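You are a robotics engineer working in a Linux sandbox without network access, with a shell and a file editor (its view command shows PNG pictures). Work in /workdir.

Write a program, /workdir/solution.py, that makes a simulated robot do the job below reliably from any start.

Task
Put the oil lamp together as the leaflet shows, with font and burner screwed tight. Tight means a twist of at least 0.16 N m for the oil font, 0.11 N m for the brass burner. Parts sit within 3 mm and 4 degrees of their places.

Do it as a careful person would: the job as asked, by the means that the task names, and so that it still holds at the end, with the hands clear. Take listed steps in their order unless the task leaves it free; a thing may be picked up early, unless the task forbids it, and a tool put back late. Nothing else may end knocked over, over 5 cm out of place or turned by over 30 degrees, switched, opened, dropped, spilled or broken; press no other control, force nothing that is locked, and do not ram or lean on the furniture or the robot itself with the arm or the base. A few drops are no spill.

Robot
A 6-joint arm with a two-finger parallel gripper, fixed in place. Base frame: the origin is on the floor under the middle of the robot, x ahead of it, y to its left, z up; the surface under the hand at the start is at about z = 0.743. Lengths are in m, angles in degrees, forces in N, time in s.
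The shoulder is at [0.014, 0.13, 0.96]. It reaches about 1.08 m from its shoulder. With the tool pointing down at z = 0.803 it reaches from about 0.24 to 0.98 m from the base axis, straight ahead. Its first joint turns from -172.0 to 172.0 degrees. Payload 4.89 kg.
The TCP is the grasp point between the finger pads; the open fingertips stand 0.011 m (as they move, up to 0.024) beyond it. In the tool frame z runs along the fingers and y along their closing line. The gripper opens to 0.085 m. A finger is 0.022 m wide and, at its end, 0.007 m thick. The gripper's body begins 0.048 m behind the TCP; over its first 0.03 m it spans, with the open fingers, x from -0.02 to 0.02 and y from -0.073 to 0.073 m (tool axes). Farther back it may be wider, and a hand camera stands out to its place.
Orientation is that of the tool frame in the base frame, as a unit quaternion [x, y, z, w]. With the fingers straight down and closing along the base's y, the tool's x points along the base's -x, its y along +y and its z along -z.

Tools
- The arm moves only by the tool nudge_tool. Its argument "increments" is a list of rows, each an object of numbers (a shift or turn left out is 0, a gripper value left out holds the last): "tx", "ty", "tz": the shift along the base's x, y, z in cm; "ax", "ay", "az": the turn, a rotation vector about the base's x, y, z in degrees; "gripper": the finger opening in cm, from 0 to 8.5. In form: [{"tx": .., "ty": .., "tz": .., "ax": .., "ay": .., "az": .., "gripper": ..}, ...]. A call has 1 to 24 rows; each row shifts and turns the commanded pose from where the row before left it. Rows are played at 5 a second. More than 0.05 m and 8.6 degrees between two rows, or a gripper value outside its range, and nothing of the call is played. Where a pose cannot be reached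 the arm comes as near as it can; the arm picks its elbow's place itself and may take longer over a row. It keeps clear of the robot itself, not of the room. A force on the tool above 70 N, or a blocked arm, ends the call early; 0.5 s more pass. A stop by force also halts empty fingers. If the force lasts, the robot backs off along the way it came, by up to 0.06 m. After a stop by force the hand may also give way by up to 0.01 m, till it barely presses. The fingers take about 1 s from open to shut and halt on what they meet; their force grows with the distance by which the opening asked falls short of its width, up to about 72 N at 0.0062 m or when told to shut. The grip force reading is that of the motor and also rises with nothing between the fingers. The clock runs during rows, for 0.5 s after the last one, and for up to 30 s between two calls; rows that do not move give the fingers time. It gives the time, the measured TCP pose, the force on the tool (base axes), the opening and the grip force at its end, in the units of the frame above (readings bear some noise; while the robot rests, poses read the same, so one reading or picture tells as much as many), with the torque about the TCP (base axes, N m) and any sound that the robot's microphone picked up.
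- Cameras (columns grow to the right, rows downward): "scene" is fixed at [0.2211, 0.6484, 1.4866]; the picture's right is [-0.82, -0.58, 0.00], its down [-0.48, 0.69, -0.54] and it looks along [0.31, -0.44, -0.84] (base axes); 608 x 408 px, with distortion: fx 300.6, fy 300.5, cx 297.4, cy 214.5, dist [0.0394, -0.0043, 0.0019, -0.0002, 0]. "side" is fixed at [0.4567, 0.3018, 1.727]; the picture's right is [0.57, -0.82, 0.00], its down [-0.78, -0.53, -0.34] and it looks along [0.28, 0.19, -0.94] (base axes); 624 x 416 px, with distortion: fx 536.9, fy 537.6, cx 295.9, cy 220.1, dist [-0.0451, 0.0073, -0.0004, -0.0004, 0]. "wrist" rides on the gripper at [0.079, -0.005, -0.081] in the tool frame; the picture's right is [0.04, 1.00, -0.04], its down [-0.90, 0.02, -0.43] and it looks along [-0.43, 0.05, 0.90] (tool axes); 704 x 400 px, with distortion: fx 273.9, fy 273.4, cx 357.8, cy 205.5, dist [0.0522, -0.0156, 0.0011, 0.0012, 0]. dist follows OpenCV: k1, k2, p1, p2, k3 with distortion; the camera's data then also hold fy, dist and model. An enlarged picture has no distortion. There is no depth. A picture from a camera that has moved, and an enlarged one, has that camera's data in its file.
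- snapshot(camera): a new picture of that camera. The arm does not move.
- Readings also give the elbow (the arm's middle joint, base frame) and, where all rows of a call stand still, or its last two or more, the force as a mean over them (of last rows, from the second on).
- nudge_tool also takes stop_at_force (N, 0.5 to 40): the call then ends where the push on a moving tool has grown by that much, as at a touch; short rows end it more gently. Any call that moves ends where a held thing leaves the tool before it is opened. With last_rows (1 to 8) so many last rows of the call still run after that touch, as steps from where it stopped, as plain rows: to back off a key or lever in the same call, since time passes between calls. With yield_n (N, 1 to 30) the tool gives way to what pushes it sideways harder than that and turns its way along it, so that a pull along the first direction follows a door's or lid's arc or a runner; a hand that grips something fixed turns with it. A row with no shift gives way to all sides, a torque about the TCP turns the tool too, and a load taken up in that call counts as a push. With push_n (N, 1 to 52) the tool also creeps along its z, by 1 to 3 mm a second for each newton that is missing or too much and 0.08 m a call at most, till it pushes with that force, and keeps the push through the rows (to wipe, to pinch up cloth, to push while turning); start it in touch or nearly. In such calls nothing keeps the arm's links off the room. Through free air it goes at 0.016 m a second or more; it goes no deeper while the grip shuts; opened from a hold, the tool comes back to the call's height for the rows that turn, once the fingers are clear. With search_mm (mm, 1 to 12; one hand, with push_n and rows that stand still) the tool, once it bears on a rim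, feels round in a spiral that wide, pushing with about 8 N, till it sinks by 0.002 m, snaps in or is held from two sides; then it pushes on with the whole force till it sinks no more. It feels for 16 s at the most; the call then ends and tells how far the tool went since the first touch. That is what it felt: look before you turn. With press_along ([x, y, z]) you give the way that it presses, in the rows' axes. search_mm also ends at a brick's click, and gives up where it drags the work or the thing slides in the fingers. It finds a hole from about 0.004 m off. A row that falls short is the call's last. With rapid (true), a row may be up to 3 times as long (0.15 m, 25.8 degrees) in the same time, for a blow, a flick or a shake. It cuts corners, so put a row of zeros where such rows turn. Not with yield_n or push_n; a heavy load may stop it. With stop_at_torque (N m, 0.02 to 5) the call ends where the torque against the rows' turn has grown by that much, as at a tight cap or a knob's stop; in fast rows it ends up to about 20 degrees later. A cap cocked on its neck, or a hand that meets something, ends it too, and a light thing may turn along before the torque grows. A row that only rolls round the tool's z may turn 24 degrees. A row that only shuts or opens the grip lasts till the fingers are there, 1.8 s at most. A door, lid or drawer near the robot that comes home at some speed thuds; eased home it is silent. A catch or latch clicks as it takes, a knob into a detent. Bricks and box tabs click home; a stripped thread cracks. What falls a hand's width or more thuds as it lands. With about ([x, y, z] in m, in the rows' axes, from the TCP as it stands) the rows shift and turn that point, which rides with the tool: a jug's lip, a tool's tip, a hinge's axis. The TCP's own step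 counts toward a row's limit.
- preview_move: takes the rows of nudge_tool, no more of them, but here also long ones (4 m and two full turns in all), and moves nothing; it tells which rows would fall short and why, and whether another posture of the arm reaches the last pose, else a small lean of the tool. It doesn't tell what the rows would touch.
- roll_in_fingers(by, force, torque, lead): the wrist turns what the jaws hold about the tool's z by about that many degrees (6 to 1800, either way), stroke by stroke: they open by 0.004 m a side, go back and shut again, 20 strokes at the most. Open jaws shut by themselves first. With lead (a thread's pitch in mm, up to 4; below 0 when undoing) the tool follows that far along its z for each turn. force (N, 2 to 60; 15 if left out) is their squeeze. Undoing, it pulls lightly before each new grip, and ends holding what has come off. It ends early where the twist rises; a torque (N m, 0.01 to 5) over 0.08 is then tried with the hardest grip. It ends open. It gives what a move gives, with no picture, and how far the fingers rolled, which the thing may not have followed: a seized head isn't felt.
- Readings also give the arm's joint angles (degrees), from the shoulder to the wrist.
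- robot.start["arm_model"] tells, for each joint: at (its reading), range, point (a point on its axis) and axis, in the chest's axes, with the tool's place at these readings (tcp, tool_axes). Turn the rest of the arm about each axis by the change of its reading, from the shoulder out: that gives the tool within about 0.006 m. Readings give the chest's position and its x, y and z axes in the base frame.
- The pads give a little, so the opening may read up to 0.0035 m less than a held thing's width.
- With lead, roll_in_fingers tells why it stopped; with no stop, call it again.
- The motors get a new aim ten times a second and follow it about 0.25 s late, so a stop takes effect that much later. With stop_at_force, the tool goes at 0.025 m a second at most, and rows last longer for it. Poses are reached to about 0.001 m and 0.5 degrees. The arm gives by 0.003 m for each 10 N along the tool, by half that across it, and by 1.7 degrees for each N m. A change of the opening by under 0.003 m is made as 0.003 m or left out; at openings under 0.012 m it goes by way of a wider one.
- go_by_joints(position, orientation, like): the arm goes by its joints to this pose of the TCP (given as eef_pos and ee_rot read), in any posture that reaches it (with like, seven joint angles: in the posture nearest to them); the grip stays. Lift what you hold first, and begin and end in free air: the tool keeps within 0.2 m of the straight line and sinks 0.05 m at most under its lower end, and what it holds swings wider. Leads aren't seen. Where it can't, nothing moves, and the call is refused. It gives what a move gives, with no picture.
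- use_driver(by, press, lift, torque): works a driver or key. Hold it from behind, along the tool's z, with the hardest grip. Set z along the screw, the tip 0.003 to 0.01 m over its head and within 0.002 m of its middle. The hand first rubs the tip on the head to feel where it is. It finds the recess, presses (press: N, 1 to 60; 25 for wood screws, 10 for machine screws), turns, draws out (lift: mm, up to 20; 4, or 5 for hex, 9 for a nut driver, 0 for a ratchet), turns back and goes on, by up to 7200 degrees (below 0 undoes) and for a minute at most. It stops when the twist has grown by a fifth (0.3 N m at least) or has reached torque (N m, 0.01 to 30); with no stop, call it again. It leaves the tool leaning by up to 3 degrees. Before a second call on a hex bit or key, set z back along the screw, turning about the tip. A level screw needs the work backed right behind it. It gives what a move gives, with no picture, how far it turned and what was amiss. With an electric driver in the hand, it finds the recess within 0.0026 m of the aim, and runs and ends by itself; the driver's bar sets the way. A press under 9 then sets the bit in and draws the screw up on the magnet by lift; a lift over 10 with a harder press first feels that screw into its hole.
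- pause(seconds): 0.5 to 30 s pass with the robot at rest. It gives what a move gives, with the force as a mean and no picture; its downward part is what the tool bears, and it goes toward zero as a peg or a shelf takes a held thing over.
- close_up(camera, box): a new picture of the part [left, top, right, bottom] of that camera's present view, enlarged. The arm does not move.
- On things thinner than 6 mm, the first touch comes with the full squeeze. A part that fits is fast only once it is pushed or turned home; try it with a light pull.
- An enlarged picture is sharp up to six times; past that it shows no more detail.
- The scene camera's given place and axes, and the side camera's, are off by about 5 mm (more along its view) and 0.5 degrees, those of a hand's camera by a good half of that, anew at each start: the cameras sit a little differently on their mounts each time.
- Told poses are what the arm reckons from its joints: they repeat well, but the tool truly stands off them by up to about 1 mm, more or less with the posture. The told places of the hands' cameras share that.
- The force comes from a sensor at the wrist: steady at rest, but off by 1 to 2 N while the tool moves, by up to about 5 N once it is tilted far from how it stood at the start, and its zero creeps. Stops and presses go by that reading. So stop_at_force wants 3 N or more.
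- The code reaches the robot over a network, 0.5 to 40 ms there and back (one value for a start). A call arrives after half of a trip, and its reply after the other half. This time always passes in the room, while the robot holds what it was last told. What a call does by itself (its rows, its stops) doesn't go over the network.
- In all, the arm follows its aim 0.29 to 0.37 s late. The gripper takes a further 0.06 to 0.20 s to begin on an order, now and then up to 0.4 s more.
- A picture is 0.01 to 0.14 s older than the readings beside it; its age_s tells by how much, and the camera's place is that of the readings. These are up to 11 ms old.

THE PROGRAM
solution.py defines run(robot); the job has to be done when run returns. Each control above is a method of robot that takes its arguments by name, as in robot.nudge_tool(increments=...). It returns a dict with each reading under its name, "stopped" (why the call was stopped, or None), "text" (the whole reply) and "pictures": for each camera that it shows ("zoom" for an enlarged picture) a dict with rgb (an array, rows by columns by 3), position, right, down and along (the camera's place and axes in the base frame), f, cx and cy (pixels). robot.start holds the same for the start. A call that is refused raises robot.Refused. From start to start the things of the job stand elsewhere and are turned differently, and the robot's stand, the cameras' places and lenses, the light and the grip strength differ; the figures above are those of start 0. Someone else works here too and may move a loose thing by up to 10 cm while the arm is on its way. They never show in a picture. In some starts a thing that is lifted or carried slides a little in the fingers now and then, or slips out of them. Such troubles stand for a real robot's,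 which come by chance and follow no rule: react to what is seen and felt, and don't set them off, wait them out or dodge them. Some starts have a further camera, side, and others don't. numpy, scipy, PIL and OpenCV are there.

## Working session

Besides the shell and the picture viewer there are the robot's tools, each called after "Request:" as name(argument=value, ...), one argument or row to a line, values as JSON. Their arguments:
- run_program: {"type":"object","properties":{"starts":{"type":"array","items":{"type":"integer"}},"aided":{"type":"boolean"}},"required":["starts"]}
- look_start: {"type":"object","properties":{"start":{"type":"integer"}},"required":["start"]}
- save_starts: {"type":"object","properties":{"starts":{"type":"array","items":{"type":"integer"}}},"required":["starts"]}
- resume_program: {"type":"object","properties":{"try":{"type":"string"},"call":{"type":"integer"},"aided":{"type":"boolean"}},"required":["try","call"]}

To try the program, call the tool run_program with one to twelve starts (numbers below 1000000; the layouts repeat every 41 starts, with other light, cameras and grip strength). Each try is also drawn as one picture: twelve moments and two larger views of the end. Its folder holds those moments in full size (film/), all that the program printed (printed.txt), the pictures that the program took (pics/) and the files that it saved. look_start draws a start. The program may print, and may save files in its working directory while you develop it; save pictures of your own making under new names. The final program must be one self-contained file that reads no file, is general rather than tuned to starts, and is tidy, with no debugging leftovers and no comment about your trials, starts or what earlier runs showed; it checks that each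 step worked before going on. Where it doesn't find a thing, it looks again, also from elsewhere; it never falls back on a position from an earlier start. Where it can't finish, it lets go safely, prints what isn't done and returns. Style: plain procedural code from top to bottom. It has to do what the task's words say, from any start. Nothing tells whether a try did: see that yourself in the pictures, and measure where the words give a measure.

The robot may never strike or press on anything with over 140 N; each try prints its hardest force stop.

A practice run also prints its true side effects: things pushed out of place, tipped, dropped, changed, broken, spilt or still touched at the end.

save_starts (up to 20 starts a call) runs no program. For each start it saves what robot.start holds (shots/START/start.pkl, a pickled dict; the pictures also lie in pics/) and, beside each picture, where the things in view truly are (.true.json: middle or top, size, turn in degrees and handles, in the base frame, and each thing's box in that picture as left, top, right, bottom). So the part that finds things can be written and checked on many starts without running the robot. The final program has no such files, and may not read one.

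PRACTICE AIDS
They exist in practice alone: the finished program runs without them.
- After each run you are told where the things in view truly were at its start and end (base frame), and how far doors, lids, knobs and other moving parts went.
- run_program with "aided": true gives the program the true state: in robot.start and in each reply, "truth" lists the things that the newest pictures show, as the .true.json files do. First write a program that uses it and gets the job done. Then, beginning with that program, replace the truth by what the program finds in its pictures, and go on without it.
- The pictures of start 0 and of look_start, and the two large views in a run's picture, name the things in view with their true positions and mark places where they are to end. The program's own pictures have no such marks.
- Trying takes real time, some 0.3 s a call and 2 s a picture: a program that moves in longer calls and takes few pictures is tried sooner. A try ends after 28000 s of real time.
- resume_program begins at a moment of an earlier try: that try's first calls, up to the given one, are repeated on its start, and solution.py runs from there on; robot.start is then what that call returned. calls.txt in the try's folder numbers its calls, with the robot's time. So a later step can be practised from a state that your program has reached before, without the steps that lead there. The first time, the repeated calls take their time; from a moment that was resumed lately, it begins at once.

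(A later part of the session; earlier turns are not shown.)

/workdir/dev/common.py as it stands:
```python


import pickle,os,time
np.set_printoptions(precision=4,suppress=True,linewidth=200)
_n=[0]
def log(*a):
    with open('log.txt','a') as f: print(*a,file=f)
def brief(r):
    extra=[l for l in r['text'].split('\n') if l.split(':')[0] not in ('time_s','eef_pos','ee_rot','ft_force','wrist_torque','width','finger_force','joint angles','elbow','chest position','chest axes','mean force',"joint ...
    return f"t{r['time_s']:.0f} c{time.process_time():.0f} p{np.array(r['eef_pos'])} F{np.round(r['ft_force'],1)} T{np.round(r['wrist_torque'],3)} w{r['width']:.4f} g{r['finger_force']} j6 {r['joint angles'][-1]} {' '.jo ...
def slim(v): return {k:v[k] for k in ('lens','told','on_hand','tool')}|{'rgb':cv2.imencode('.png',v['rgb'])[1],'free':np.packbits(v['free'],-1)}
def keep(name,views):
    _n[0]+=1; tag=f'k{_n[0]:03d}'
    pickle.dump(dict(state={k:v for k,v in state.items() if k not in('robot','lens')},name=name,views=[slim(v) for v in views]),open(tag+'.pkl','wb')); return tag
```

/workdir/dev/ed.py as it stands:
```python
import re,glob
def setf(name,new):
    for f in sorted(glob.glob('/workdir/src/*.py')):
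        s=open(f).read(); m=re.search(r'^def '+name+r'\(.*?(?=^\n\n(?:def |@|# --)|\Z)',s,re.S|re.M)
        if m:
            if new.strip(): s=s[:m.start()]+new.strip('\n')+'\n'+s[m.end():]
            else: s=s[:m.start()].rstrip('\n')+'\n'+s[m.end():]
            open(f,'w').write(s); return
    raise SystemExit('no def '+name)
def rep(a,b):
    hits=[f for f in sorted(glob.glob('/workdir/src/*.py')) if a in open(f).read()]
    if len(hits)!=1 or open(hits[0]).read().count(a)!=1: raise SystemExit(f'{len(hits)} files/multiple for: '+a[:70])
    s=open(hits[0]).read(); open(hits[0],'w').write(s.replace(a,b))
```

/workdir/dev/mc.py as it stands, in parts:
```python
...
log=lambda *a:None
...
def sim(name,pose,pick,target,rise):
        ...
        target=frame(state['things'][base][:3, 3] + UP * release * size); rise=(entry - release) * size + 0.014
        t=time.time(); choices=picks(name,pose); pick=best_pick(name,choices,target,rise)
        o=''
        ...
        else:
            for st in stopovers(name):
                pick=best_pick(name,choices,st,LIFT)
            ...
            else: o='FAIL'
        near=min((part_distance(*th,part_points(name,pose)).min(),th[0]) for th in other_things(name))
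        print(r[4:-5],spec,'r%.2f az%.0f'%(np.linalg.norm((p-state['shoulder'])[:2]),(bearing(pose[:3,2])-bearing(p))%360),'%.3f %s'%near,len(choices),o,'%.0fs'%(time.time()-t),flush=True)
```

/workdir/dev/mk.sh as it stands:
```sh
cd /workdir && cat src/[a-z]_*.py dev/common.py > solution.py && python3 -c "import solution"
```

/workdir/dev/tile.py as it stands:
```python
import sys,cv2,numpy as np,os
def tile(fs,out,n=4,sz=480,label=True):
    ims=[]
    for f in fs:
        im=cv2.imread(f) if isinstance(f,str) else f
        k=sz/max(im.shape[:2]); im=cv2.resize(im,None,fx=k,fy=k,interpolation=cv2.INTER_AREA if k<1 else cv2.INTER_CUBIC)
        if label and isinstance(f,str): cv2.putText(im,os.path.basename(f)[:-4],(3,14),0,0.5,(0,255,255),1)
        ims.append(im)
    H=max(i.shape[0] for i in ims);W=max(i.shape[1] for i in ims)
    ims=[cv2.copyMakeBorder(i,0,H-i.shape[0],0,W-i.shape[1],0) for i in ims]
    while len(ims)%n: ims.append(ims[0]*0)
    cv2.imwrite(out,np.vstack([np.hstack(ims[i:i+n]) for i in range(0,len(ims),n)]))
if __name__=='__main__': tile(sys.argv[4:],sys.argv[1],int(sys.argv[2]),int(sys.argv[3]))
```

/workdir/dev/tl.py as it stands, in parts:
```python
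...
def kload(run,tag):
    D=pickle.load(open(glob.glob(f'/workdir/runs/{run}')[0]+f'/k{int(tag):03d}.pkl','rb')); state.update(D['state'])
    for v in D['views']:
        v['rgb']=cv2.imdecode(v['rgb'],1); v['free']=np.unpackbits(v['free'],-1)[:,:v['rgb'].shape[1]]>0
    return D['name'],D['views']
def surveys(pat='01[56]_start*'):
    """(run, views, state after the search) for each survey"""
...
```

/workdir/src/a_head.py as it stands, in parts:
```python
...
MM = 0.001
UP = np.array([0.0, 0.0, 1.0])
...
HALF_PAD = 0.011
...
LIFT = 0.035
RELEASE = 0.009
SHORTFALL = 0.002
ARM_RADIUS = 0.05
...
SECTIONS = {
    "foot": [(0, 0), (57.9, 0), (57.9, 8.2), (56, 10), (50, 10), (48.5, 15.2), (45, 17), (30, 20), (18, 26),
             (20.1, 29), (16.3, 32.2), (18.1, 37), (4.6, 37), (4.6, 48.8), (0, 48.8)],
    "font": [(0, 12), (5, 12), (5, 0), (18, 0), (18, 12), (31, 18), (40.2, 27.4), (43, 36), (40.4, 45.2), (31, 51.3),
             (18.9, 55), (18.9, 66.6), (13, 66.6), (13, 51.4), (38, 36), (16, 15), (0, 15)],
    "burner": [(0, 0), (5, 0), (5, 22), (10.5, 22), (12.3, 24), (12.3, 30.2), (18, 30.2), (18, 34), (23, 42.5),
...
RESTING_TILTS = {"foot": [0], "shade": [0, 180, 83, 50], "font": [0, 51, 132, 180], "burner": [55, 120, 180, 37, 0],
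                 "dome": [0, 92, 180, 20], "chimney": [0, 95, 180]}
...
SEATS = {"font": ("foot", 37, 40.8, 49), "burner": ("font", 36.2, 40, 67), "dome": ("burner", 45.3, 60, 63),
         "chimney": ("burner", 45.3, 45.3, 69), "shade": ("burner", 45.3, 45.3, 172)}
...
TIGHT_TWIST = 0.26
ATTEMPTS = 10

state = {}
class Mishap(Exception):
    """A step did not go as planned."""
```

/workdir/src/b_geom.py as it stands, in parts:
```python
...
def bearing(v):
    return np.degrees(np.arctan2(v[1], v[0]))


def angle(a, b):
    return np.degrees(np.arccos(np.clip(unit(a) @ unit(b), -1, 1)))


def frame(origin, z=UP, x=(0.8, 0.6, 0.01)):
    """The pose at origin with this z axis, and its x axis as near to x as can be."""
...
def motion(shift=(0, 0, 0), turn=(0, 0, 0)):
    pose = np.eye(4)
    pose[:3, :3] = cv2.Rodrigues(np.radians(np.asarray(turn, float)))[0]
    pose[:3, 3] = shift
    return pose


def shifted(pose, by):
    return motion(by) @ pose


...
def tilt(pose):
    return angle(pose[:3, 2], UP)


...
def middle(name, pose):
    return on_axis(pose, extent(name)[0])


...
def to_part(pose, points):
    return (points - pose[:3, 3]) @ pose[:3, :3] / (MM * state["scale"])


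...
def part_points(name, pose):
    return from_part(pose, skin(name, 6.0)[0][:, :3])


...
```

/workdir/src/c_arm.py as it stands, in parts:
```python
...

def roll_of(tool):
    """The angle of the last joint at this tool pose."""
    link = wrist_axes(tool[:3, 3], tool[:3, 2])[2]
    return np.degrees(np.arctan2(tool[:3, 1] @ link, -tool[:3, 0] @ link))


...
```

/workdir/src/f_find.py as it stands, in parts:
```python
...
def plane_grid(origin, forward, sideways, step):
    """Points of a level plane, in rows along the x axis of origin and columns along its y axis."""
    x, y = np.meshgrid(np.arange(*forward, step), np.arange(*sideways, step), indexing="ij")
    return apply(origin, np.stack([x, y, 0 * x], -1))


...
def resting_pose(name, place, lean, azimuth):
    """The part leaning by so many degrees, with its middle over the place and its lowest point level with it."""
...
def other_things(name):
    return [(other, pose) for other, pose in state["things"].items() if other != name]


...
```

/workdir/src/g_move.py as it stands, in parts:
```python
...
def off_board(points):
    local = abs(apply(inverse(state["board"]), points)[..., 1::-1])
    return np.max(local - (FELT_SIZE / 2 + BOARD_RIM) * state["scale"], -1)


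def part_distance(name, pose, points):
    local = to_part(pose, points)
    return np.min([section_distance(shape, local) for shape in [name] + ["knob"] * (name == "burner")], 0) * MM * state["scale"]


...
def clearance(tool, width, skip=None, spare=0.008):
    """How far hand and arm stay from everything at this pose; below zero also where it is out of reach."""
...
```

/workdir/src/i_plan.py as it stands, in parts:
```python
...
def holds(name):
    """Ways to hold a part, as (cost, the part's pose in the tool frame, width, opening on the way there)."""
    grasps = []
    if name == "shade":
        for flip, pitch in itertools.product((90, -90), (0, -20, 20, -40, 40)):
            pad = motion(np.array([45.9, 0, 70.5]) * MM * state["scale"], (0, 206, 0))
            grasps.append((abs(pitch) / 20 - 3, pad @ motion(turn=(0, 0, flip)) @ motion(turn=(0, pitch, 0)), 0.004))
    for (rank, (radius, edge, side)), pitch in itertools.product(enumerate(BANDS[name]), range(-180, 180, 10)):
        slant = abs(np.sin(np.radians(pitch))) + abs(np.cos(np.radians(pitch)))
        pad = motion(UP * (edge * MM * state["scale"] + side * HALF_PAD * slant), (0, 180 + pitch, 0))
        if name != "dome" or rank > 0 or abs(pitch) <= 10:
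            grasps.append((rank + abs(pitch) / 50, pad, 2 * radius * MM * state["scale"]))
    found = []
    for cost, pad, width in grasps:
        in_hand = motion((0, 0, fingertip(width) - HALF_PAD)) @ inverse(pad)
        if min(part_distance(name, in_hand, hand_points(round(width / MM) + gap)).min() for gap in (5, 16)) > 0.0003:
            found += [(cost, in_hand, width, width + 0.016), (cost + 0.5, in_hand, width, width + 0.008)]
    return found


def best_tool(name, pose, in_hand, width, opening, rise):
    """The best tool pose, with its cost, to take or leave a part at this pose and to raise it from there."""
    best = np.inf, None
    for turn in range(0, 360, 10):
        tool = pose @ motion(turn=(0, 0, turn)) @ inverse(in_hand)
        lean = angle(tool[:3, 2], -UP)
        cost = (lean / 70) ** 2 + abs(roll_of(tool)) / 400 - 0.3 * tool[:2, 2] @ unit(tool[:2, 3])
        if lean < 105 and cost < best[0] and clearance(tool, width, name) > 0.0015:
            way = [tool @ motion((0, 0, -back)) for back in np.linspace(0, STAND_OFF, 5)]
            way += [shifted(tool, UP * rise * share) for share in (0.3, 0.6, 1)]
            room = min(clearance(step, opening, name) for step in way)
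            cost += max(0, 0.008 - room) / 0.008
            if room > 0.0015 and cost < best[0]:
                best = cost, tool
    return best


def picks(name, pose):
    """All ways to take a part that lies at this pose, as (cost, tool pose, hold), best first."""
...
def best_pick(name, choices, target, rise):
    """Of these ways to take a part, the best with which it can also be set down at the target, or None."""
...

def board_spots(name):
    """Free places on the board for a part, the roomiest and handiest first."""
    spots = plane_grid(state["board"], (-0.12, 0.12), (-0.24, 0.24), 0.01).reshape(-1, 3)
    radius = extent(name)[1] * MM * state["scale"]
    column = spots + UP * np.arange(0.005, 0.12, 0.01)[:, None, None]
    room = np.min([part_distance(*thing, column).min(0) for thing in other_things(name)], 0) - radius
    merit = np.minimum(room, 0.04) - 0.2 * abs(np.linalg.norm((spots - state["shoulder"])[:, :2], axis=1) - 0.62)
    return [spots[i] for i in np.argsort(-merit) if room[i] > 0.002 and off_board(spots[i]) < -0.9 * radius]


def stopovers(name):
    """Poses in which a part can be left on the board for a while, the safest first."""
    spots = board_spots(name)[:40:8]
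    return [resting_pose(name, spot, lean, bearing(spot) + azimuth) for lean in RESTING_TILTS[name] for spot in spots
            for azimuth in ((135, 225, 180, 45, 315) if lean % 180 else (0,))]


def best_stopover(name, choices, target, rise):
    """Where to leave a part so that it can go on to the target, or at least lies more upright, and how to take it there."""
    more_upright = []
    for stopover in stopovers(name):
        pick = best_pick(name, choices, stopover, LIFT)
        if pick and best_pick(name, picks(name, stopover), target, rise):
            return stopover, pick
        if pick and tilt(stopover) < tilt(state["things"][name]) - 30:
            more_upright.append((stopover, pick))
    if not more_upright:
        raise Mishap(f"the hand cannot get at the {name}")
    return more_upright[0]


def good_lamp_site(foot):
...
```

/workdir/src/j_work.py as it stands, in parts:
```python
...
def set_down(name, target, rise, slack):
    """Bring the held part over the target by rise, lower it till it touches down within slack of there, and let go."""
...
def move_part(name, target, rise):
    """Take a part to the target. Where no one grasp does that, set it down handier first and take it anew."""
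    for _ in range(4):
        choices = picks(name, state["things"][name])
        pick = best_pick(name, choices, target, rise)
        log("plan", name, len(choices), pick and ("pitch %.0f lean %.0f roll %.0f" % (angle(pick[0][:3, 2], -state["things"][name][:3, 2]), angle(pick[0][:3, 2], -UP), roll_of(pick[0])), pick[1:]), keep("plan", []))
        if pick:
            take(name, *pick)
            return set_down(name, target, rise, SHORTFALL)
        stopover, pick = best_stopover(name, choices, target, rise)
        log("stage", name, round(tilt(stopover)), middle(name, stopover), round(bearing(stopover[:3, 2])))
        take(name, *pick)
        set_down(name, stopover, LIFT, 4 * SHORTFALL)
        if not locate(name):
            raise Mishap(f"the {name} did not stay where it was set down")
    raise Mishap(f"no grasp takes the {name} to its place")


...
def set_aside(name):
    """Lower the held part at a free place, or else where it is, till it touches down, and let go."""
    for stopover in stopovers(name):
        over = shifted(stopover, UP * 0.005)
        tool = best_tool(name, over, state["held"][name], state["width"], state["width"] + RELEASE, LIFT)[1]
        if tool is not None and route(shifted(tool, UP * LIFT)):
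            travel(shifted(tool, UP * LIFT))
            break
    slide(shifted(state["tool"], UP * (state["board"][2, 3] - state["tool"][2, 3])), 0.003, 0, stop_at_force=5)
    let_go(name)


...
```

View /workdir/start0/pics/000_scene.png

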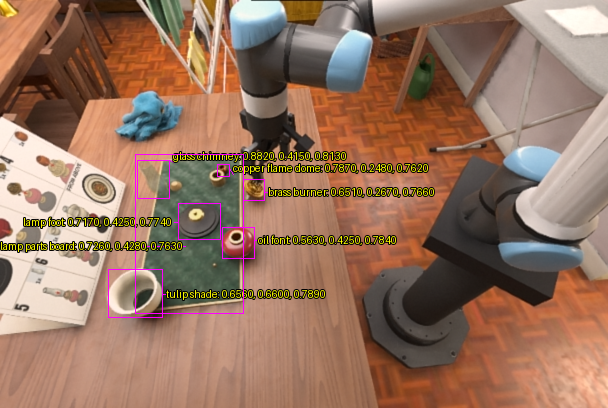

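```bash
cd /workdir && cat > /tmp/e.py <<'EOF'
exec(open('/workdir/dev/ed.py').read())
setf('board_spots','''
def board_spots(name):
    """Places on the board where a part has room to stand, the roomiest and handiest first."""
    spots = plane_grid(state["board"], (-0.12, 0.12), (-0.24, 0.24), 0.01).reshape(-1, 3)
    radius = max(SECTIONS[name])[0] * MM * state["scale"]
    column = spots + UP * np.arange(0.005, 0.12, 0.01)[:, None, None]
    room = np.min([part_distance(*thing, column).min(0) for thing in other_things(name)], 0) - radius
    inside = -off_board(spots) - radius
    merit = np.minimum(room, 0.04) + np.minimum(inside, 0.02) - 0.2 * abs(how_far_out(spots) - 0.62)
    return [spots[i] for i in np.argsort(-merit) if min(room[i], inside[i]) > 0.005]
''')
setf('stopovers','''
def stopovers(name):
    """Poses just over the board from which a part can be lowered and left for a while, the safest first."""
    spots = []
    for spot in board_spots(name):
        if len(spots) < 5 and all(np.linalg.norm(spot - other) > 0.05 for other in spots):
            spots.append(spot)
    for lean, spot in itertools.product(RESTING_TILTS[name], spots):
        for azimuth in (135, 225, 180, 45, 315, 90, 270) if lean % 180 else (0,):
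            pose = resting_pose(name, spot + UP * 0.003, lean, bearing(spot) + azimuth)
            points = part_points(name, pose)
            if off_board(points).max() < 0 and all(part_distance(*thing, points).min() > 0.005 for thing in other_things(name)):
                yield pose
''')
setf('best_stopover','''
def best_stopover(name, choices, target, rise):
    """Where to leave a part so that it can go on to the target, or else lies more upright or nearer, and how to take it."""
    now, handier = state["things"][name], []
    for stopover in stopovers(name):
        pick = best_pick(name, choices, stopover, LIFT)
        if pick and best_pick(name, picks(name, stopover), target, rise):
            return stopover, pick
        if pick and (tilt(stopover) < tilt(now) - 30 or how_far_out(stopover[:3, 3]) < how_far_out(now[:3, 3]) - 0.15):
            handier.append((stopover, pick))
    if not handier:
        raise Mishap(f"the hand cannot get at the {name}")
    return min(handier, key=lambda entry: round(tilt(entry[0])))
''')
rep('''def roll_of(tool):''','''def how_far_out(points):
    return np.linalg.norm((points - state["shoulder"])[..., :2], axis=-1)


def roll_of(tool):''')
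rep('''        over = shifted(stopover, UP * 0.005)
        tool = best_tool(name, over, state["held"][name]''','''        tool = best_tool(name, stopover, state["held"][name]''')
rep("set_down(name, stopover, LIFT, 4 * SHORTFALL)","set_down(name, stopover, LIFT, 3 * SHORTFALL)")
EOF
python3 /tmp/e.py && python3 - <<'EOF'
s=open('/workdir/dev/mc.py').read()
i=s.index("        t=time.time(); choices"); j=s.index("        near=min(")
s=s[:i]+'''        t=time.time(); o=''; now=pose; choices=picks(name,pose)
        for _ in range(4):
            state['things'][name]=now; ch=picks(name,now); pick=best_pick(name,ch,target,rise)
            if pick: o+='direct '+sim(name,now,pick,target,rise); break
            try: st,pick=best_stopover(name,ch,target,rise)
            except Mishap: o+='FAIL'; break
            o+='stage %.0f '%tilt(st)+sim(name,now,pick,st,LIFT)+' ; '; now=shifted(st,-UP*.003)
        else: o+='FAIL loops'
'''+s[j:]
open('/workdir/dev/mc.py','w').write(s)
EOF
cat > /tmp/b.py <<'EOF'
exec(open('/workdir/dev/tl.py').read())
for r,k,name in ('017_start28',21,'dome'),('017_start28',29,'dome'),('017_start20',25,'chimney'):
    kload(r,k); pose=state['things'][name]; p=middle(name,pose)
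    print(r,p,tilt(pose))
    base, seat, release, entry = SEATS[name]; size=MM*state['scale']
    target=frame(state['things'][base][:3, 3] + UP * release * size); rise=(entry - release) * size + 0.014
    for _ in range(4):
        t=time.time()
        ch=picks(name,state['things'][name]); pick=best_pick(name,ch,target,rise)
        if pick: print(' direct'); break
        st,pick=best_stopover(name,ch,target,rise)
        print(' stage',tilt(st),to_part(state['board'],middle(name,st)),angle(pick[0][:3,2],-state['things'][name][:3,2]),time.time()-t)
        state['things'][name]=shifted(st,-UP*.003)
EOF
timeout 550 python3 /tmp/b.py
```

```text
017_start28 [0.9163 0.4239 0.7562] 17.868905218985336
 stage 0.00011459347208369784 [-93.0741  93.0741  14.8525] 30.00000000020805 6.644609689712524
 direct
017_start28 [0.9493 0.405  0.7519] 179.43337346149207
 stage 91.99999999999599 [-93.0741  93.0741  19.6186] 139.99999999986406 48.74925518035889Traceback (most recent call last):
  File "/tmp/b.py", line 11, in <module>
    st,pick=best_stopover(name,ch,target,rise)
            ~~~~~~~~~~~~~^^^^^^^^^^^^^^^^^^^^^
  File "<string>", line 1073, in best_stopover
Mishap: the hand cannot get at the dome
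```

```bash
cd /workdir && cat > /tmp/e.py <<'EOF'
exec(open('/workdir/dev/ed.py').read())
rep("clearance(tool, width, name) > 0.0015:","clearance(tool, width, name) > 0:")
EOF
python3 /tmp/e.py; (timeout 560 python3 /tmp/b.py > /tmp/b.out 2>&1; timeout 400 python3 dev/mc.py '017_start1[0-2]' dome:180,dome:92,chimney:95,chimney:180 1 >> /tmp/b.out 2>&1) & timeout 560 python3 dev/mc.py '017_start1[5-9]' font:51,font:132,font:180,shade:50,shade:83,shade:180,burner:180,burner:120 2; wait; cat /tmp/b.out
```

```text
start15 font:51 r0.73 az51 0.003 shade 6 direct p20 w37 l48>20 3s
start15 font:132 r0.63 az8 0.016 pin 42 stage 132 p110 w35 l22>22 ; stage 132 p100 w35 l33>33 ; stage 132 p100 w35 l33>33 ; stage 132 p100 w35 l33>33 ; FAIL loops 135s
start15 font:180 r0.69 az99 0.055 shade 32 stage 132 p120 w35 l60>20 ; stage 132 p100 w35 l33>33 ; stage 132 p100 w35 l33>33 ; stage 132 p100 w35 l33>33 ; FAIL loops 133s
start15 shade:50 r0.72 az196 0.027 pin 12 direct p26 w4 l27>26 2s
start15 shade:83 r0.82 az72 0.115 pin 20 stage 83 p70 w62 l16>23 ; direct p26 w4 l57>26 16s
start15 shade:180 r0.86 az114 0.169 pin 30 stage 83 p110 w62 l70>29 ; direct p26 w4 l57>26 21s
start15 burner:180 r0.64 az128 0.010 cup 30 stage 120 p130 w24 l50>14 ; direct p60 w52 l60>60 28s
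start15 burner:120 r0.56 az284 0.068 cup 36 stage 55 p90 w52 l30>35 ; direct p20 w52 l40>20 9s
start17 font:51 r0.58 az154 0.080 pin 38 direct p0 w37 l51>0 3s
start17 font:132 r0.61 az14 0.027 pin 42 stage 51 p90 w36 l43>39 ; direct p0 w37 l51>0 10s
start17 font:180 r0.61 az196 0.005 pin 32 stage 132 p120 w36 l60>20 ; stage 51 p90 w36 l43>39 ; direct p0 w37 l51>0 21s
start17 shade:50 r0.77 az16 0.093 pin 14 direct p26 w4 l24>26 2s
start17 shade:83 r0.87 az120 0.175 pin 8 direct p26 w4 l57>26 1s
start17 shade:180 r0.75 az279 0.060 pin 32 stage 83 p110 w63 l70>30 ; direct p26 w4 l57>26 22s
start17 burner:180 r0.57 az201 0.048 dome 28 stage 120 p130 w24 l50>18 ; direct p60 w52 l60>60 13s
start17 burner:120 r0.52 az50 0.059 cup 34 stage 120 p110 w24 l19>19 ; direct p60 w52 l60>60 13s
start19 font:51 r0.78 az314 0.005 pin 32 direct p20 w37 l39>20 3s
017_start28 [0.9163 0.4239 0.7562] 17.868905218985336
 direct
017_start28 [0.9493 0.405  0.7519] 179.43337346149207
 stage 91.99999999999599 [-93.0741 206.8313  19.6186] 139.99999999986406 9.75527024269104
 stage 91.99999999999599 [-93.0741  93.0741  19.6186] 89.99999999999999 9.749428987503052
 direct
017_start20 [0.9341 0.5442 0.7673] 95.40256149533526
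 stage 94.99999999998998 [  10.3137 -195.9599   26.9906] 119.99999999994552 5.743264198303223
 direct
start10 dome:180 r0.60 az49 0.087 cup 22 stage 92 p120 w33 l60>28 ; direct p50 w33 l42>50 17s
start10 dome:92 r0.74 az151 0.103 chimney 65 direct p40 w33 l52>40 6s
start10 chimney:95 r0.74 az190 0.023 cup 92 direct p50 w51 l45>50 7s
start10 chimney:180 r0.81 az182 0.014 post 66 stage 95 p110 w51 l70>17 ; direct p70 w51 l28>70 16s
start12 dome:180 r0.70 az89 0.008 cup 26 stage 92 p110 w32 l70>18 ; direct p60 w32 l32>60 22s
start12 dome:92 r0.68 az130 0.072 cup 76 direct p50 w32 l42>50 6s
start12 chimney:95 r0.89 az323 0.013 post 46 direct p90 w35 l16>90 5s
start12 chimney:180 r0.86 az311 0.061 post 64 stage 95 p110 w50 l70>15 ; direct p30 w35 l65>30 18s
```

```bash
cd /workdir && cat > /tmp/e.py <<'EOF'
exec(open('/workdir/dev/ed.py').read())
rep("best_pick(name, picks(name, stopover), target, rise)","best_pick(name, picks(name, shifted(stopover, -UP * 0.006)), target, rise)")
EOF
python3 /tmp/e.py; sh dev/mk.sh; (timeout 300 python3 /tmp/b.py > /tmp/b.out 2>&1) & timeout 300 python3 dev/mc.py '017_start15' font:132,font:180,shade:83 2; wait; cat /tmp/b.out
```

```text
start15 font:132 r0.73 az51 0.000 shade 34 FAIL 98s
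017_start28 [0.9163 0.4239 0.7562] 17.868905218985336
 direct
017_start28 [0.9493 0.405  0.7519] 179.43337346149207
 stage 91.99999999999599 [-93.0741  93.0741  19.6186] 139.99999999986406 36.03667736053467
Traceback (most recent call last):
  File "/tmp/b.py", line 11, in <module>
    st,pick=best_stopover(name,ch,target,rise)
            ~~~~~~~~~~~~~^^^^^^^^^^^^^^^^^^^^^
  File "<string>", line 1073, in best_stopover
Mishap: the hand cannot get at the dome
```

```bash
cd /workdir && cat > /tmp/e.py <<'EOF'
exec(open('/workdir/dev/ed.py').read())
rep('''        slant = abs(np.sin(np.radians(pitch))) + abs(np.cos(np.radians(pitch)))
        pad = motion(UP * (edge * MM * state["scale"] + side * HALF_PAD * slant), (0, 180 + pitch, 0))
''','''        sine, cosine = np.sin(np.radians(pitch)), np.cos(np.radians(pitch))
        height = edge * MM * state["scale"] + side * HALF_PAD * (abs(sine) + abs(cosine))
        # The pads stay a little short on the dome, which is so slim that they would reach past it to the table.
        pad = motion((0.004 * sine * (name == "dome"), 0, height), (0, 180 + pitch, 0))
''')
setf('best_stopover','''
def usable_holds(name, pose, rise):
    return {index for index, (_, *hold) in enumerate(holds(name)) if best_tool(name, pose, *hold, rise)[1] is not None}


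def best_stopover(name, choices, target, rise):
    """The first stopover of the shortest chain of grasps that leads to the target, and how to take the part there."""
    onward, usable = usable_holds(name, target, rise), {}
    for _ in range(MOST_STOPOVERS):
        for index, stopover in enumerate(stopovers(name)):
            if index not in usable:
                usable[index] = usable_holds(name, shifted(stopover, -UP * 0.004), LIFT)
            pick = usable[index] & onward and best_pick(name, choices, stopover, LIFT)
            if pick:
                return stopover, pick
        onward = onward.union(*(there for there in usable.values() if there & onward))
    raise Mishap(f"the hand cannot get at the {name}")
''')
rep("ATTEMPTS = 10\n","MOST_STOPOVERS = 3\nATTEMPTS = 10\n")
rep('''    for _ in range(4):
        choices = picks''','''    for _ in range(MOST_STOPOVERS + 1):
        choices = picks''')
EOF
python3 /tmp/e.py; sh dev/mk.sh; for d in runs/017_start*; do python3 - $d <<'EOF'
import sys,re
L=open(sys.argv[1]+'/log.txt').read().split('\n') if __import__('os').path.exists(sys.argv[1]+'/log.txt') else []
c=[l for l in L if l.startswith('calibrate')]; r=[l for l in L if l.startswith('room')]
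if len(c)>1 and len(r)>1: print(sys.argv[1],re.findall(r'\[(.*?)\]',c[-1])[1].split()[2],re.findall(r'\[(.*?)\]',r[1])[0].split()[2])
EOF
done; (timeout 400 python3 /tmp/b.py > /tmp/b.out 2>&1) & timeout 400 python3 dev/mc.py '017_start15' font:132,font:180,shade:83 2; wait; cat /tmp/b.out
```

```text
runs/017_start10 0.74 0.739
runs/017_start11 0.7407 0.742
runs/017_start12 0.7402 0.74
runs/017_start14 0.743 0.743
runs/017_start15 0.7395 0.739
runs/017_start16 0.7383 0.74
runs/017_start17 0.7446 0.745
runs/017_start18 0.7381 0.737
runs/017_start19 0.7439 0.744
runs/017_start20 0.7521 0.752
runs/017_start28 0.7479 0.748
runs/017_start37 0.742 0.741
start15 font:132 r0.73 az51 0.000 shade 34 FAIL 153s
start15 font:180 r0.63 az8 0.012 pin 30 FAIL 158s
start15 shade:83 r0.80 az98 0.123 pin 24 stage 83 p70 w62 l19>23 ; direct p26 w4 l57>26 15s
017_start28 [0.9163 0.4239 0.7562] 17.868905218985336
 direct
017_start28 [0.9493 0.405  0.7519] 179.43337346149207
 stage 91.99999999999599 [-93.0741  93.0741  19.6186] 119.99999999994739 32.47074818611145
 direct
017_start20 [0.9341 0.5442 0.7673] 95.40256149533526
 stage 94.99999999998998 [  10.3137 -195.9599   26.9906] 119.99999999994552 16.311163902282715
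 direct
```

```bash
cd /workdir && cat > /tmp/c.py <<'EOF'
exec(open('/workdir/dev/tl.py').read())
for r,views in surveys('017_start15'):
    break
name='font'
print({n:to_part(state['board'],middle(n,p))[:2].round() for n,p in state['things'].items()})
base, seat, release, entry = SEATS[name]; size=MM*state['scale']
target=frame(state['things'][base][:3, 3] + UP * release * size); rise=(entry - release) * size + 0.014
H=holds(name)
def show(u): return sorted({(round(H[i][2]*1e3),round(angle(H[i][1][:3,2],-UP))) for i in u})
print(show(range(len(H))))
print(show(usable_holds(name,target,rise)))
for s in stopovers(name):
    print(round(tilt(s)),to_part(state['board'],middle(name,s))[:2].round(),round(bearing(s[:3,2])-bearing(s[:3,3]))%360,show(usable_holds(name,shifted(s,-UP*.004),LIFT)))
EOF
timeout 500 python3 /tmp/c.py
```

```text
{'cup': array([ -60., -136.]), 'post': array([  70., -131.]), 'pin': array([-60., 150.]), 'foot': array([-32.,  13.]), 'shade': array([ 62., 233.]), 'font': array([-44., 179.]), 'burner': array([-104., -106.]), 'dome': array([ -56., -219.]), 'chimney': array([ -18., -155.])}
[(35, 80), (35, 90), (35, 100), (35, 110), (35, 120), (35, 130), (35, 140), (35, 150), (35, 160), (35, 170), (35, 180), (37, 0), (37, 10), (37, 20), (37, 30), (37, 40), (37, 50), (37, 60), (37, 70), (37, 80), (37, 90)]
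[(37, 0), (37, 10), (37, 20), (37, 30), (37, 40), (37, 50), (37, 60), (37, 70), (37, 80)]
0 [ 51. 112.] 318 [(37, 0), (37, 10), (37, 20), (37, 30), (37, 40), (37, 50), (37, 60), (37, 70), (37, 80)]
0 [ -0. 133.] 317 [(37, 0), (37, 10), (37, 20), (37, 30), (37, 40), (37, 50), (37, 60), (37, 70), (37, 80)]
0 [ 20. -82.] 332 [(37, 0), (37, 10), (37, 20), (37, 30), (37, 40), (37, 50), (37, 60), (37, 70)]
0 [ 71. -51.] 329 [(37, 0), (37, 10), (37, 20), (37, 30), (37, 40), (37, 50), (37, 60), (37, 70)]
0 [71. 61.] 322 [(37, 0), (37, 10), (37, 20), (37, 30), (37, 40), (37, 50), (37, 60), (37, 70)]
51 [ 51. 112.] 136 [(37, 0), (37, 10), (37, 20), (37, 30), (37, 40), (37, 50), (37, 60), (37, 70), (37, 80), (37, 90)]
51 [ 51. 112.] 224 [(37, 0), (37, 10), (37, 20), (37, 30), (37, 40), (37, 50), (37, 60), (37, 70), (37, 80)]
51 [ 51. 112.] 180 [(37, 0), (37, 10), (37, 20), (37, 30), (37, 40), (37, 50), (37, 60), (37, 70), (37, 80), (37, 90)]
51 [ 51. 112.] 46 [(37, 30), (37, 40), (37, 50), (37, 60), (37, 70), (37, 80), (37, 90)]
51 [ 51. 112.] 314 [(37, 20), (37, 30), (37, 40), (37, 50), (37, 60), (37, 70), (37, 80), (37, 90)]
51 [ 51. 112.] 92 [(37, 20), (37, 30), (37, 40), (37, 50), (37, 60), (37, 70), (37, 80), (37, 90)]
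51 [ 51. 112.] 268 [(37, 0), (37, 10), (37, 20), (37, 30), (37, 40), (37, 50), (37, 60), (37, 70), (37, 80), (37, 90)]
51 [  0. 133.] 136 [(37, 0), (37, 10), (37, 20), (37, 30), (37, 40), (37, 50), (37, 60), (37, 70), (37, 80), (37, 90)]
51 [  0. 133.] 224 [(37, 0), (37, 10), (37, 20), (37, 30), (37, 40), (37, 50), (37, 60), (37, 70), (37, 80), (37, 90)]
51 [  0. 133.] 180 [(37, 0), (37, 10), (37, 20), (37, 30), (37, 40), (37, 50), (37, 60), (37, 70), (37, 80), (37, 90)]
51 [ -0. 133.] 46 [(37, 20), (37, 30), (37, 40), (37, 50), (37, 60), (37, 70), (37, 80), (37, 90)]
51 [ -0. 133.] 314 [(37, 10), (37, 20), (37, 30), (37, 40), (37, 50), (37, 60), (37, 70), (37, 80), (37, 90)]
51 [  0. 133.] 92 [(37, 10), (37, 20), (37, 30), (37, 40), (37, 50), (37, 60), (37, 70), (37, 80), (37, 90)]
51 [ -0. 133.] 268 [(37, 0), (37, 10), (37, 20), (37, 30), (37, 40), (37, 50), (37, 60), (37, 70), (37, 80), (37, 90)]
51 [ 20. -82.] 136 [(37, 0), (37, 10), (37, 20), (37, 30), (37, 40), (37, 50), (37, 60), (37, 70), (37, 80)]
51 [ 20. -82.] 224 [(37, 30), (37, 40), (37, 50), (37, 60), (37, 70), (37, 80), (37, 90)]
51 [ 20. -82.] 180 [(37, 0), (37, 10), (37, 20), (37, 30), (37, 40), (37, 50), (37, 60), (37, 70), (37, 80)]
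51 [ 20. -82.] 46 [(37, 20), (37, 30), (37, 40), (37, 50), (37, 60), (37, 70), (37, 80), (37, 90)]
51 [ 20. -82.] 314 [(37, 20), (37, 30), (37, 40), (37, 50), (37, 60), (37, 70), (37, 80), (37, 90)]
51 [ 20. -82.] 92 [(37, 0), (37, 10), (37, 20), (37, 30), (37, 40), (37, 50), (37, 60), (37, 70), (37, 80), (37, 90)]
51 [ 20. -82.] 268 [(37, 20), (37, 30), (37, 40), (37, 50), (37, 60), (37, 70), (37, 80), (37, 90)]
51 [ 71. -51.] 136 [(37, 0), (37, 10), (37, 20), (37, 30), (37, 40), (37, 50), (37, 60), (37, 70), (37, 80), (37, 90)]
51 [ 71. -51.] 224 [(37, 20), (37, 30), (37, 40), (37, 50), (37, 60), (37, 70), (37, 80), (37, 90)]
51 [ 71. -51.] 180 [(37, 0), (37, 10), (37, 20), (37, 30), (37, 40), (37, 50), (37, 60), (37, 70), (37, 80)]
51 [ 71. -51.] 46 [(37, 30), (37, 40), (37, 50), (37, 60), (37, 70), (37, 80), (37, 90)]
51 [ 71. -51.] 314 [(37, 30), (37, 40), (37, 50), (37, 60), (37, 70), (37, 80), (37, 90)]
51 [ 71. -51.] 92 [(37, 0), (37, 10), (37, 20), (37, 30), (37, 40), (37, 50), (37, 60), (37, 70), (37, 80), (37, 90)]
51 [ 71. -51.] 268 [(37, 0), (37, 10), (37, 20), (37, 30), (37, 40), (37, 50), (37, 60), (37, 70), (37, 80), (37, 90)]
51 [71. 61.] 136 [(37, 0), (37, 10), (37, 20), (37, 30), (37, 40), (37, 50), (37, 60), (37, 70), (37, 80), (37, 90)]
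51 [71. 61.] 224 [(37, 0), (37, 10), (37, 20), (37, 30), (37, 40), (37, 50), (37, 60), (37, 70), (37, 80), (37, 90)]
51 [71. 61.] 180 [(37, 0), (37, 10), (37, 20), (37, 30), (37, 40), (37, 50), (37, 60), (37, 70), (37, 80)]
51 [71. 61.] 46 [(37, 30), (37, 40), (37, 50), (37, 60), (37, 70), (37, 80), (37, 90)]
51 [71. 61.] 314 [(37, 20), (37, 30), (37, 40), (37, 50), (37, 60), (37, 70), (37, 80), (37, 90)]
51 [71. 61.] 92 [(37, 10), (37, 20), (37, 30), (37, 40), (37, 50), (37, 60), (37, 70), (37, 80), (37, 90)]
51 [71. 61.] 268 [(37, 0), (37, 10), (37, 20), (37, 30), (37, 40), (37, 50), (37, 60), (37, 70), (37, 80), (37, 90)]
132 [ 51. 112.] 136 [(35, 80), (35, 90), (35, 100), (35, 110), (35, 120), (35, 130), (35, 140), (35, 150), (35, 160)]
132 [ 51. 112.] 224 [(35, 80), (35, 90), (35, 100), (35, 110), (35, 120), (35, 130), (35, 140), (35, 150)]
132 [ 51. 112.] 180 [(35, 80), (35, 90), (35, 100), (35, 110), (35, 120), (35, 130), (35, 140)]
132 [ 51. 112.] 46 [(35, 100), (35, 110), (35, 120), (35, 130), (35, 140), (35, 150), (35, 160), (35, 170), (35, 180)]
132 [ 51. 112.] 314 [(35, 80), (35, 90), (35, 100), (35, 110), (35, 120), (35, 130), (35, 140), (35, 150), (35, 160), (35, 170), (35, 180)]
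132 [ 51. 112.] 92 [(35, 80), (35, 90), (35, 100), (35, 110), (35, 120), (35, 130), (35, 140), (35, 150), (35, 160), (35, 170), (35, 180)]
132 [ 51. 112.] 268 [(35, 80), (35, 90), (35, 100), (35, 110), (35, 120), (35, 130), (35, 140), (35, 150), (35, 160)]
132 [  0. 133.] 136 [(35, 80), (35, 90), (35, 100), (35, 110), (35, 120), (35, 130), (35, 140), (35, 150), (35, 160), (35, 170)]
132 [  0. 133.] 224 [(35, 80), (35, 90), (35, 100), (35, 110), (35, 120), (35, 130), (35, 140), (35, 150), (35, 160)]
132 [  0. 133.] 180 [(35, 80), (35, 90), (35, 100), (35, 110), (35, 120), (35, 130), (35, 140), (35, 150)]
132 [ -0. 133.] 46 [(35, 90), (35, 100), (35, 110), (35, 120), (35, 130), (35, 140), (35, 150), (35, 160), (35, 170), (35, 180)]
132 [ -0. 133.] 314 [(35, 80), (35, 90), (35, 100), (35, 110), (35, 120), (35, 130), (35, 140), (35, 150), (35, 160), (35, 170), (35, 180)]
132 [  0. 133.] 92 [(35, 80), (35, 90), (35, 100), (35, 110), (35, 120), (35, 130), (35, 140), (35, 150), (35, 160), (35, 170), (35, 180)]
132 [ -0. 133.] 268 [(35, 80), (35, 90), (35, 100), (35, 110), (35, 120), (35, 130), (35, 140), (35, 150), (35, 160), (35, 170)]
132 [ 20. -82.] 136 [(35, 80), (35, 90), (35, 100), (35, 110), (35, 120), (35, 130), (35, 140), (35, 150), (35, 160), (35, 170)]
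132 [ 20. -82.] 224 [(35, 80), (35, 90), (35, 100), (35, 110), (35, 120), (35, 130), (35, 140), (35, 150), (35, 160)]
132 [ 20. -82.] 180 [(35, 80), (35, 90), (35, 100), (35, 110), (35, 120), (35, 130), (35, 140), (35, 150)]
132 [ 20. -82.] 46 [(35, 80), (35, 90), (35, 100), (35, 110), (35, 120), (35, 130), (35, 140), (35, 150), (35, 160)]
132 [ 20. -82.] 314 [(35, 100), (35, 110), (35, 120), (35, 130), (35, 140), (35, 150), (35, 160), (35, 170), (35, 180)]
132 [ 20. -82.] 92 [(35, 80), (35, 90), (35, 100), (35, 110), (35, 120), (35, 130), (35, 140), (35, 150), (35, 160)]
132 [ 20. -82.] 268 [(35, 90), (35, 100), (35, 110), (35, 120), (35, 130), (35, 140), (35, 150), (35, 160), (35, 170), (35, 180)]
132 [ 71. -51.] 136 [(35, 80), (35, 90), (35, 100), (35, 110), (35, 120), (35, 130), (35, 140), (35, 150), (35, 160)]
132 [ 71. -51.] 224 [(35, 80), (35, 90), (35, 100), (35, 110), (35, 120), (35, 130), (35, 140), (35, 150), (35, 160)]
132 [ 71. -51.] 180 [(35, 80), (35, 90), (35, 100), (35, 110), (35, 120), (35, 130), (35, 140)]
132 [ 71. -51.] 46 [(35, 80), (35, 90), (35, 100), (35, 110), (35, 120), (35, 130), (35, 140), (35, 150), (35, 160)]
132 [ 71. -51.] 314 [(35, 80), (35, 90), (35, 100), (35, 110), (35, 120), (35, 130), (35, 140), (35, 150), (35, 160), (35, 170), (35, 180)]
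132 [ 71. -51.] 92 [(35, 80), (35, 90), (35, 100), (35, 110), (35, 120), (35, 130), (35, 140), (35, 150), (35, 160), (35, 170), (35, 180)]
132 [ 71. -51.] 268 [(35, 80), (35, 90), (35, 100), (35, 110), (35, 120), (35, 130), (35, 140), (35, 150), (35, 160), (35, 170), (35, 180)]
132 [71. 61.] 136 [(35, 80), (35, 90), (35, 100), (35, 110), (35, 120), (35, 130), (35, 140), (35, 150), (35, 160)]
132 [71. 61.] 224 [(35, 80), (35, 90), (35, 100), (35, 110), (35, 120), (35, 130), (35, 140), (35, 150), (35, 160)]
132 [71. 61.] 180 [(35, 80), (35, 90), (35, 100), (35, 110), (35, 120), (35, 130), (35, 140)]
132 [71. 61.] 46 [(35, 90), (35, 100), (35, 110), (35, 120), (35, 130), (35, 140), (35, 150), (35, 160), (35, 170), (35, 180)]
132 [71. 61.] 314 [(35, 80), (35, 90), (35, 100), (35, 110), (35, 120), (35, 130), (35, 140), (35, 150), (35, 160), (35, 170), (35, 180)]
132 [71. 61.] 92 [(35, 80), (35, 90), (35, 100), (35, 110), (35, 120), (35, 130), (35, 140), (35, 150), (35, 160), (35, 170), (35, 180)]
132 [71. 61.] 268 [(35, 80), (35, 90), (35, 100), (35, 110), (35, 120), (35, 130), (35, 140), (35, 150), (35, 160), (35, 170), (35, 180)]
180 [ 51. 112.] 0 [(35, 100), (35, 110), (35, 120), (35, 130), (35, 140), (35, 150), (35, 160), (35, 170), (35, 180)]
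180 [ -0. 133.] 0 [(35, 100), (35, 110), (35, 120), (35, 130), (35, 140), (35, 150), (35, 160), (35, 170), (35, 180)]
180 [ 20. -82.] 0 [(35, 110), (35, 120), (35, 130), (35, 140), (35, 150), (35, 160), (35, 170), (35, 180)]
180 [ 71. -51.] 0 [(35, 110), (35, 120), (35, 130), (35, 140), (35, 150), (35, 160), (35, 170), (35, 180)]
180 [71. 61.] 0 [(35, 110), (35, 120), (35, 130), (35, 140), (35, 150), (35, 160), (35, 170), (35, 180)]
```

```bash
cd /workdir && cat > /tmp/e.py <<'EOF'
exec(open('/workdir/dev/ed.py').read())
setf('usable_holds','')
setf('best_stopover','''
def best_stopover(name, choices, target, rise):
    """The first stopover of the shortest chain of grasps that leads to the target, and how to take the part there."""
    def works(hold, pose, height=LIFT):
        return best_tool(name, pose, *hold[1:], height)[1] is not None

    onward = [hold for hold in holds(name) if choices and works(hold, target, rise)]
    for _ in range(MOST_STOPOVERS):
        leading = []
        for stopover in stopovers(name):
            if any(works(hold, shifted(stopover, -UP * (HOVER + MM))) for hold in onward):
                pick = best_pick(name, choices, stopover, LIFT)
                if pick:
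                    return stopover, pick
                leading.append(stopover)
        onward = [hold for hold in holds(name) if any(works(hold, stopover) for stopover in leading)]
    raise Mishap(f"the hand cannot get at the {name}")
''')
rep("spot + UP * 0.003,","spot + UP * HOVER,")
rep("RELEASE = 0.009\n","HOVER = 0.005\nRELEASE = 0.009\n")
rep("set_down(name, stopover, LIFT, 3 * SHORTFALL)","set_down(name, stopover, LIFT, 2 * SHORTFALL)")
EOF
python3 /tmp/e.py; sh dev/mk.sh; (timeout 400 python3 /tmp/b.py > /tmp/b.out 2>&1; timeout 200 python3 dev/mc.py '016_start3' burner:180 2 >> /tmp/b.out 2>&1 ) & timeout 400 python3 dev/mc.py '017_start15' font:132,font:180,shade:83 2; wait; cat /tmp/b.out
```

```text
start15 font:132 r0.73 az51 0.000 shade 34 stage 51 p90 w35 l50>39 ; direct p30 w37 l22>30 10s
start15 font:180 r0.63 az8 0.012 pin 30 stage 132 p120 w35 l60>15 ; stage 51 p80 w35 l53>29 ; direct p30 w37 l22>30 41s
start15 shade:83 r0.80 az98 0.123 pin 24 stage 83 p70 w62 l19>23 ; direct p26 w4 l57>26 5s
017_start28 [0.9163 0.4239 0.7562] 17.868905218985336
 direct
017_start28 [0.9493 0.405  0.7519] 179.43337346149207
 stage 91.99999999999599 [-93.0741  93.0741  21.6869] 119.99999999994739 9.965327501296997
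 direct
017_start20 [0.9341 0.5442 0.7673] 95.40256149533526
 stage 94.99999999998998 [  10.3137 -195.9599   29.0533] 119.99999999994552 4.40237021446228
 direct
start3 burner:180 r0.60 az34 0.068 dome 28 stage 55 p100 w23 l80>45 ; direct p0 w50 l55>0 9s
```

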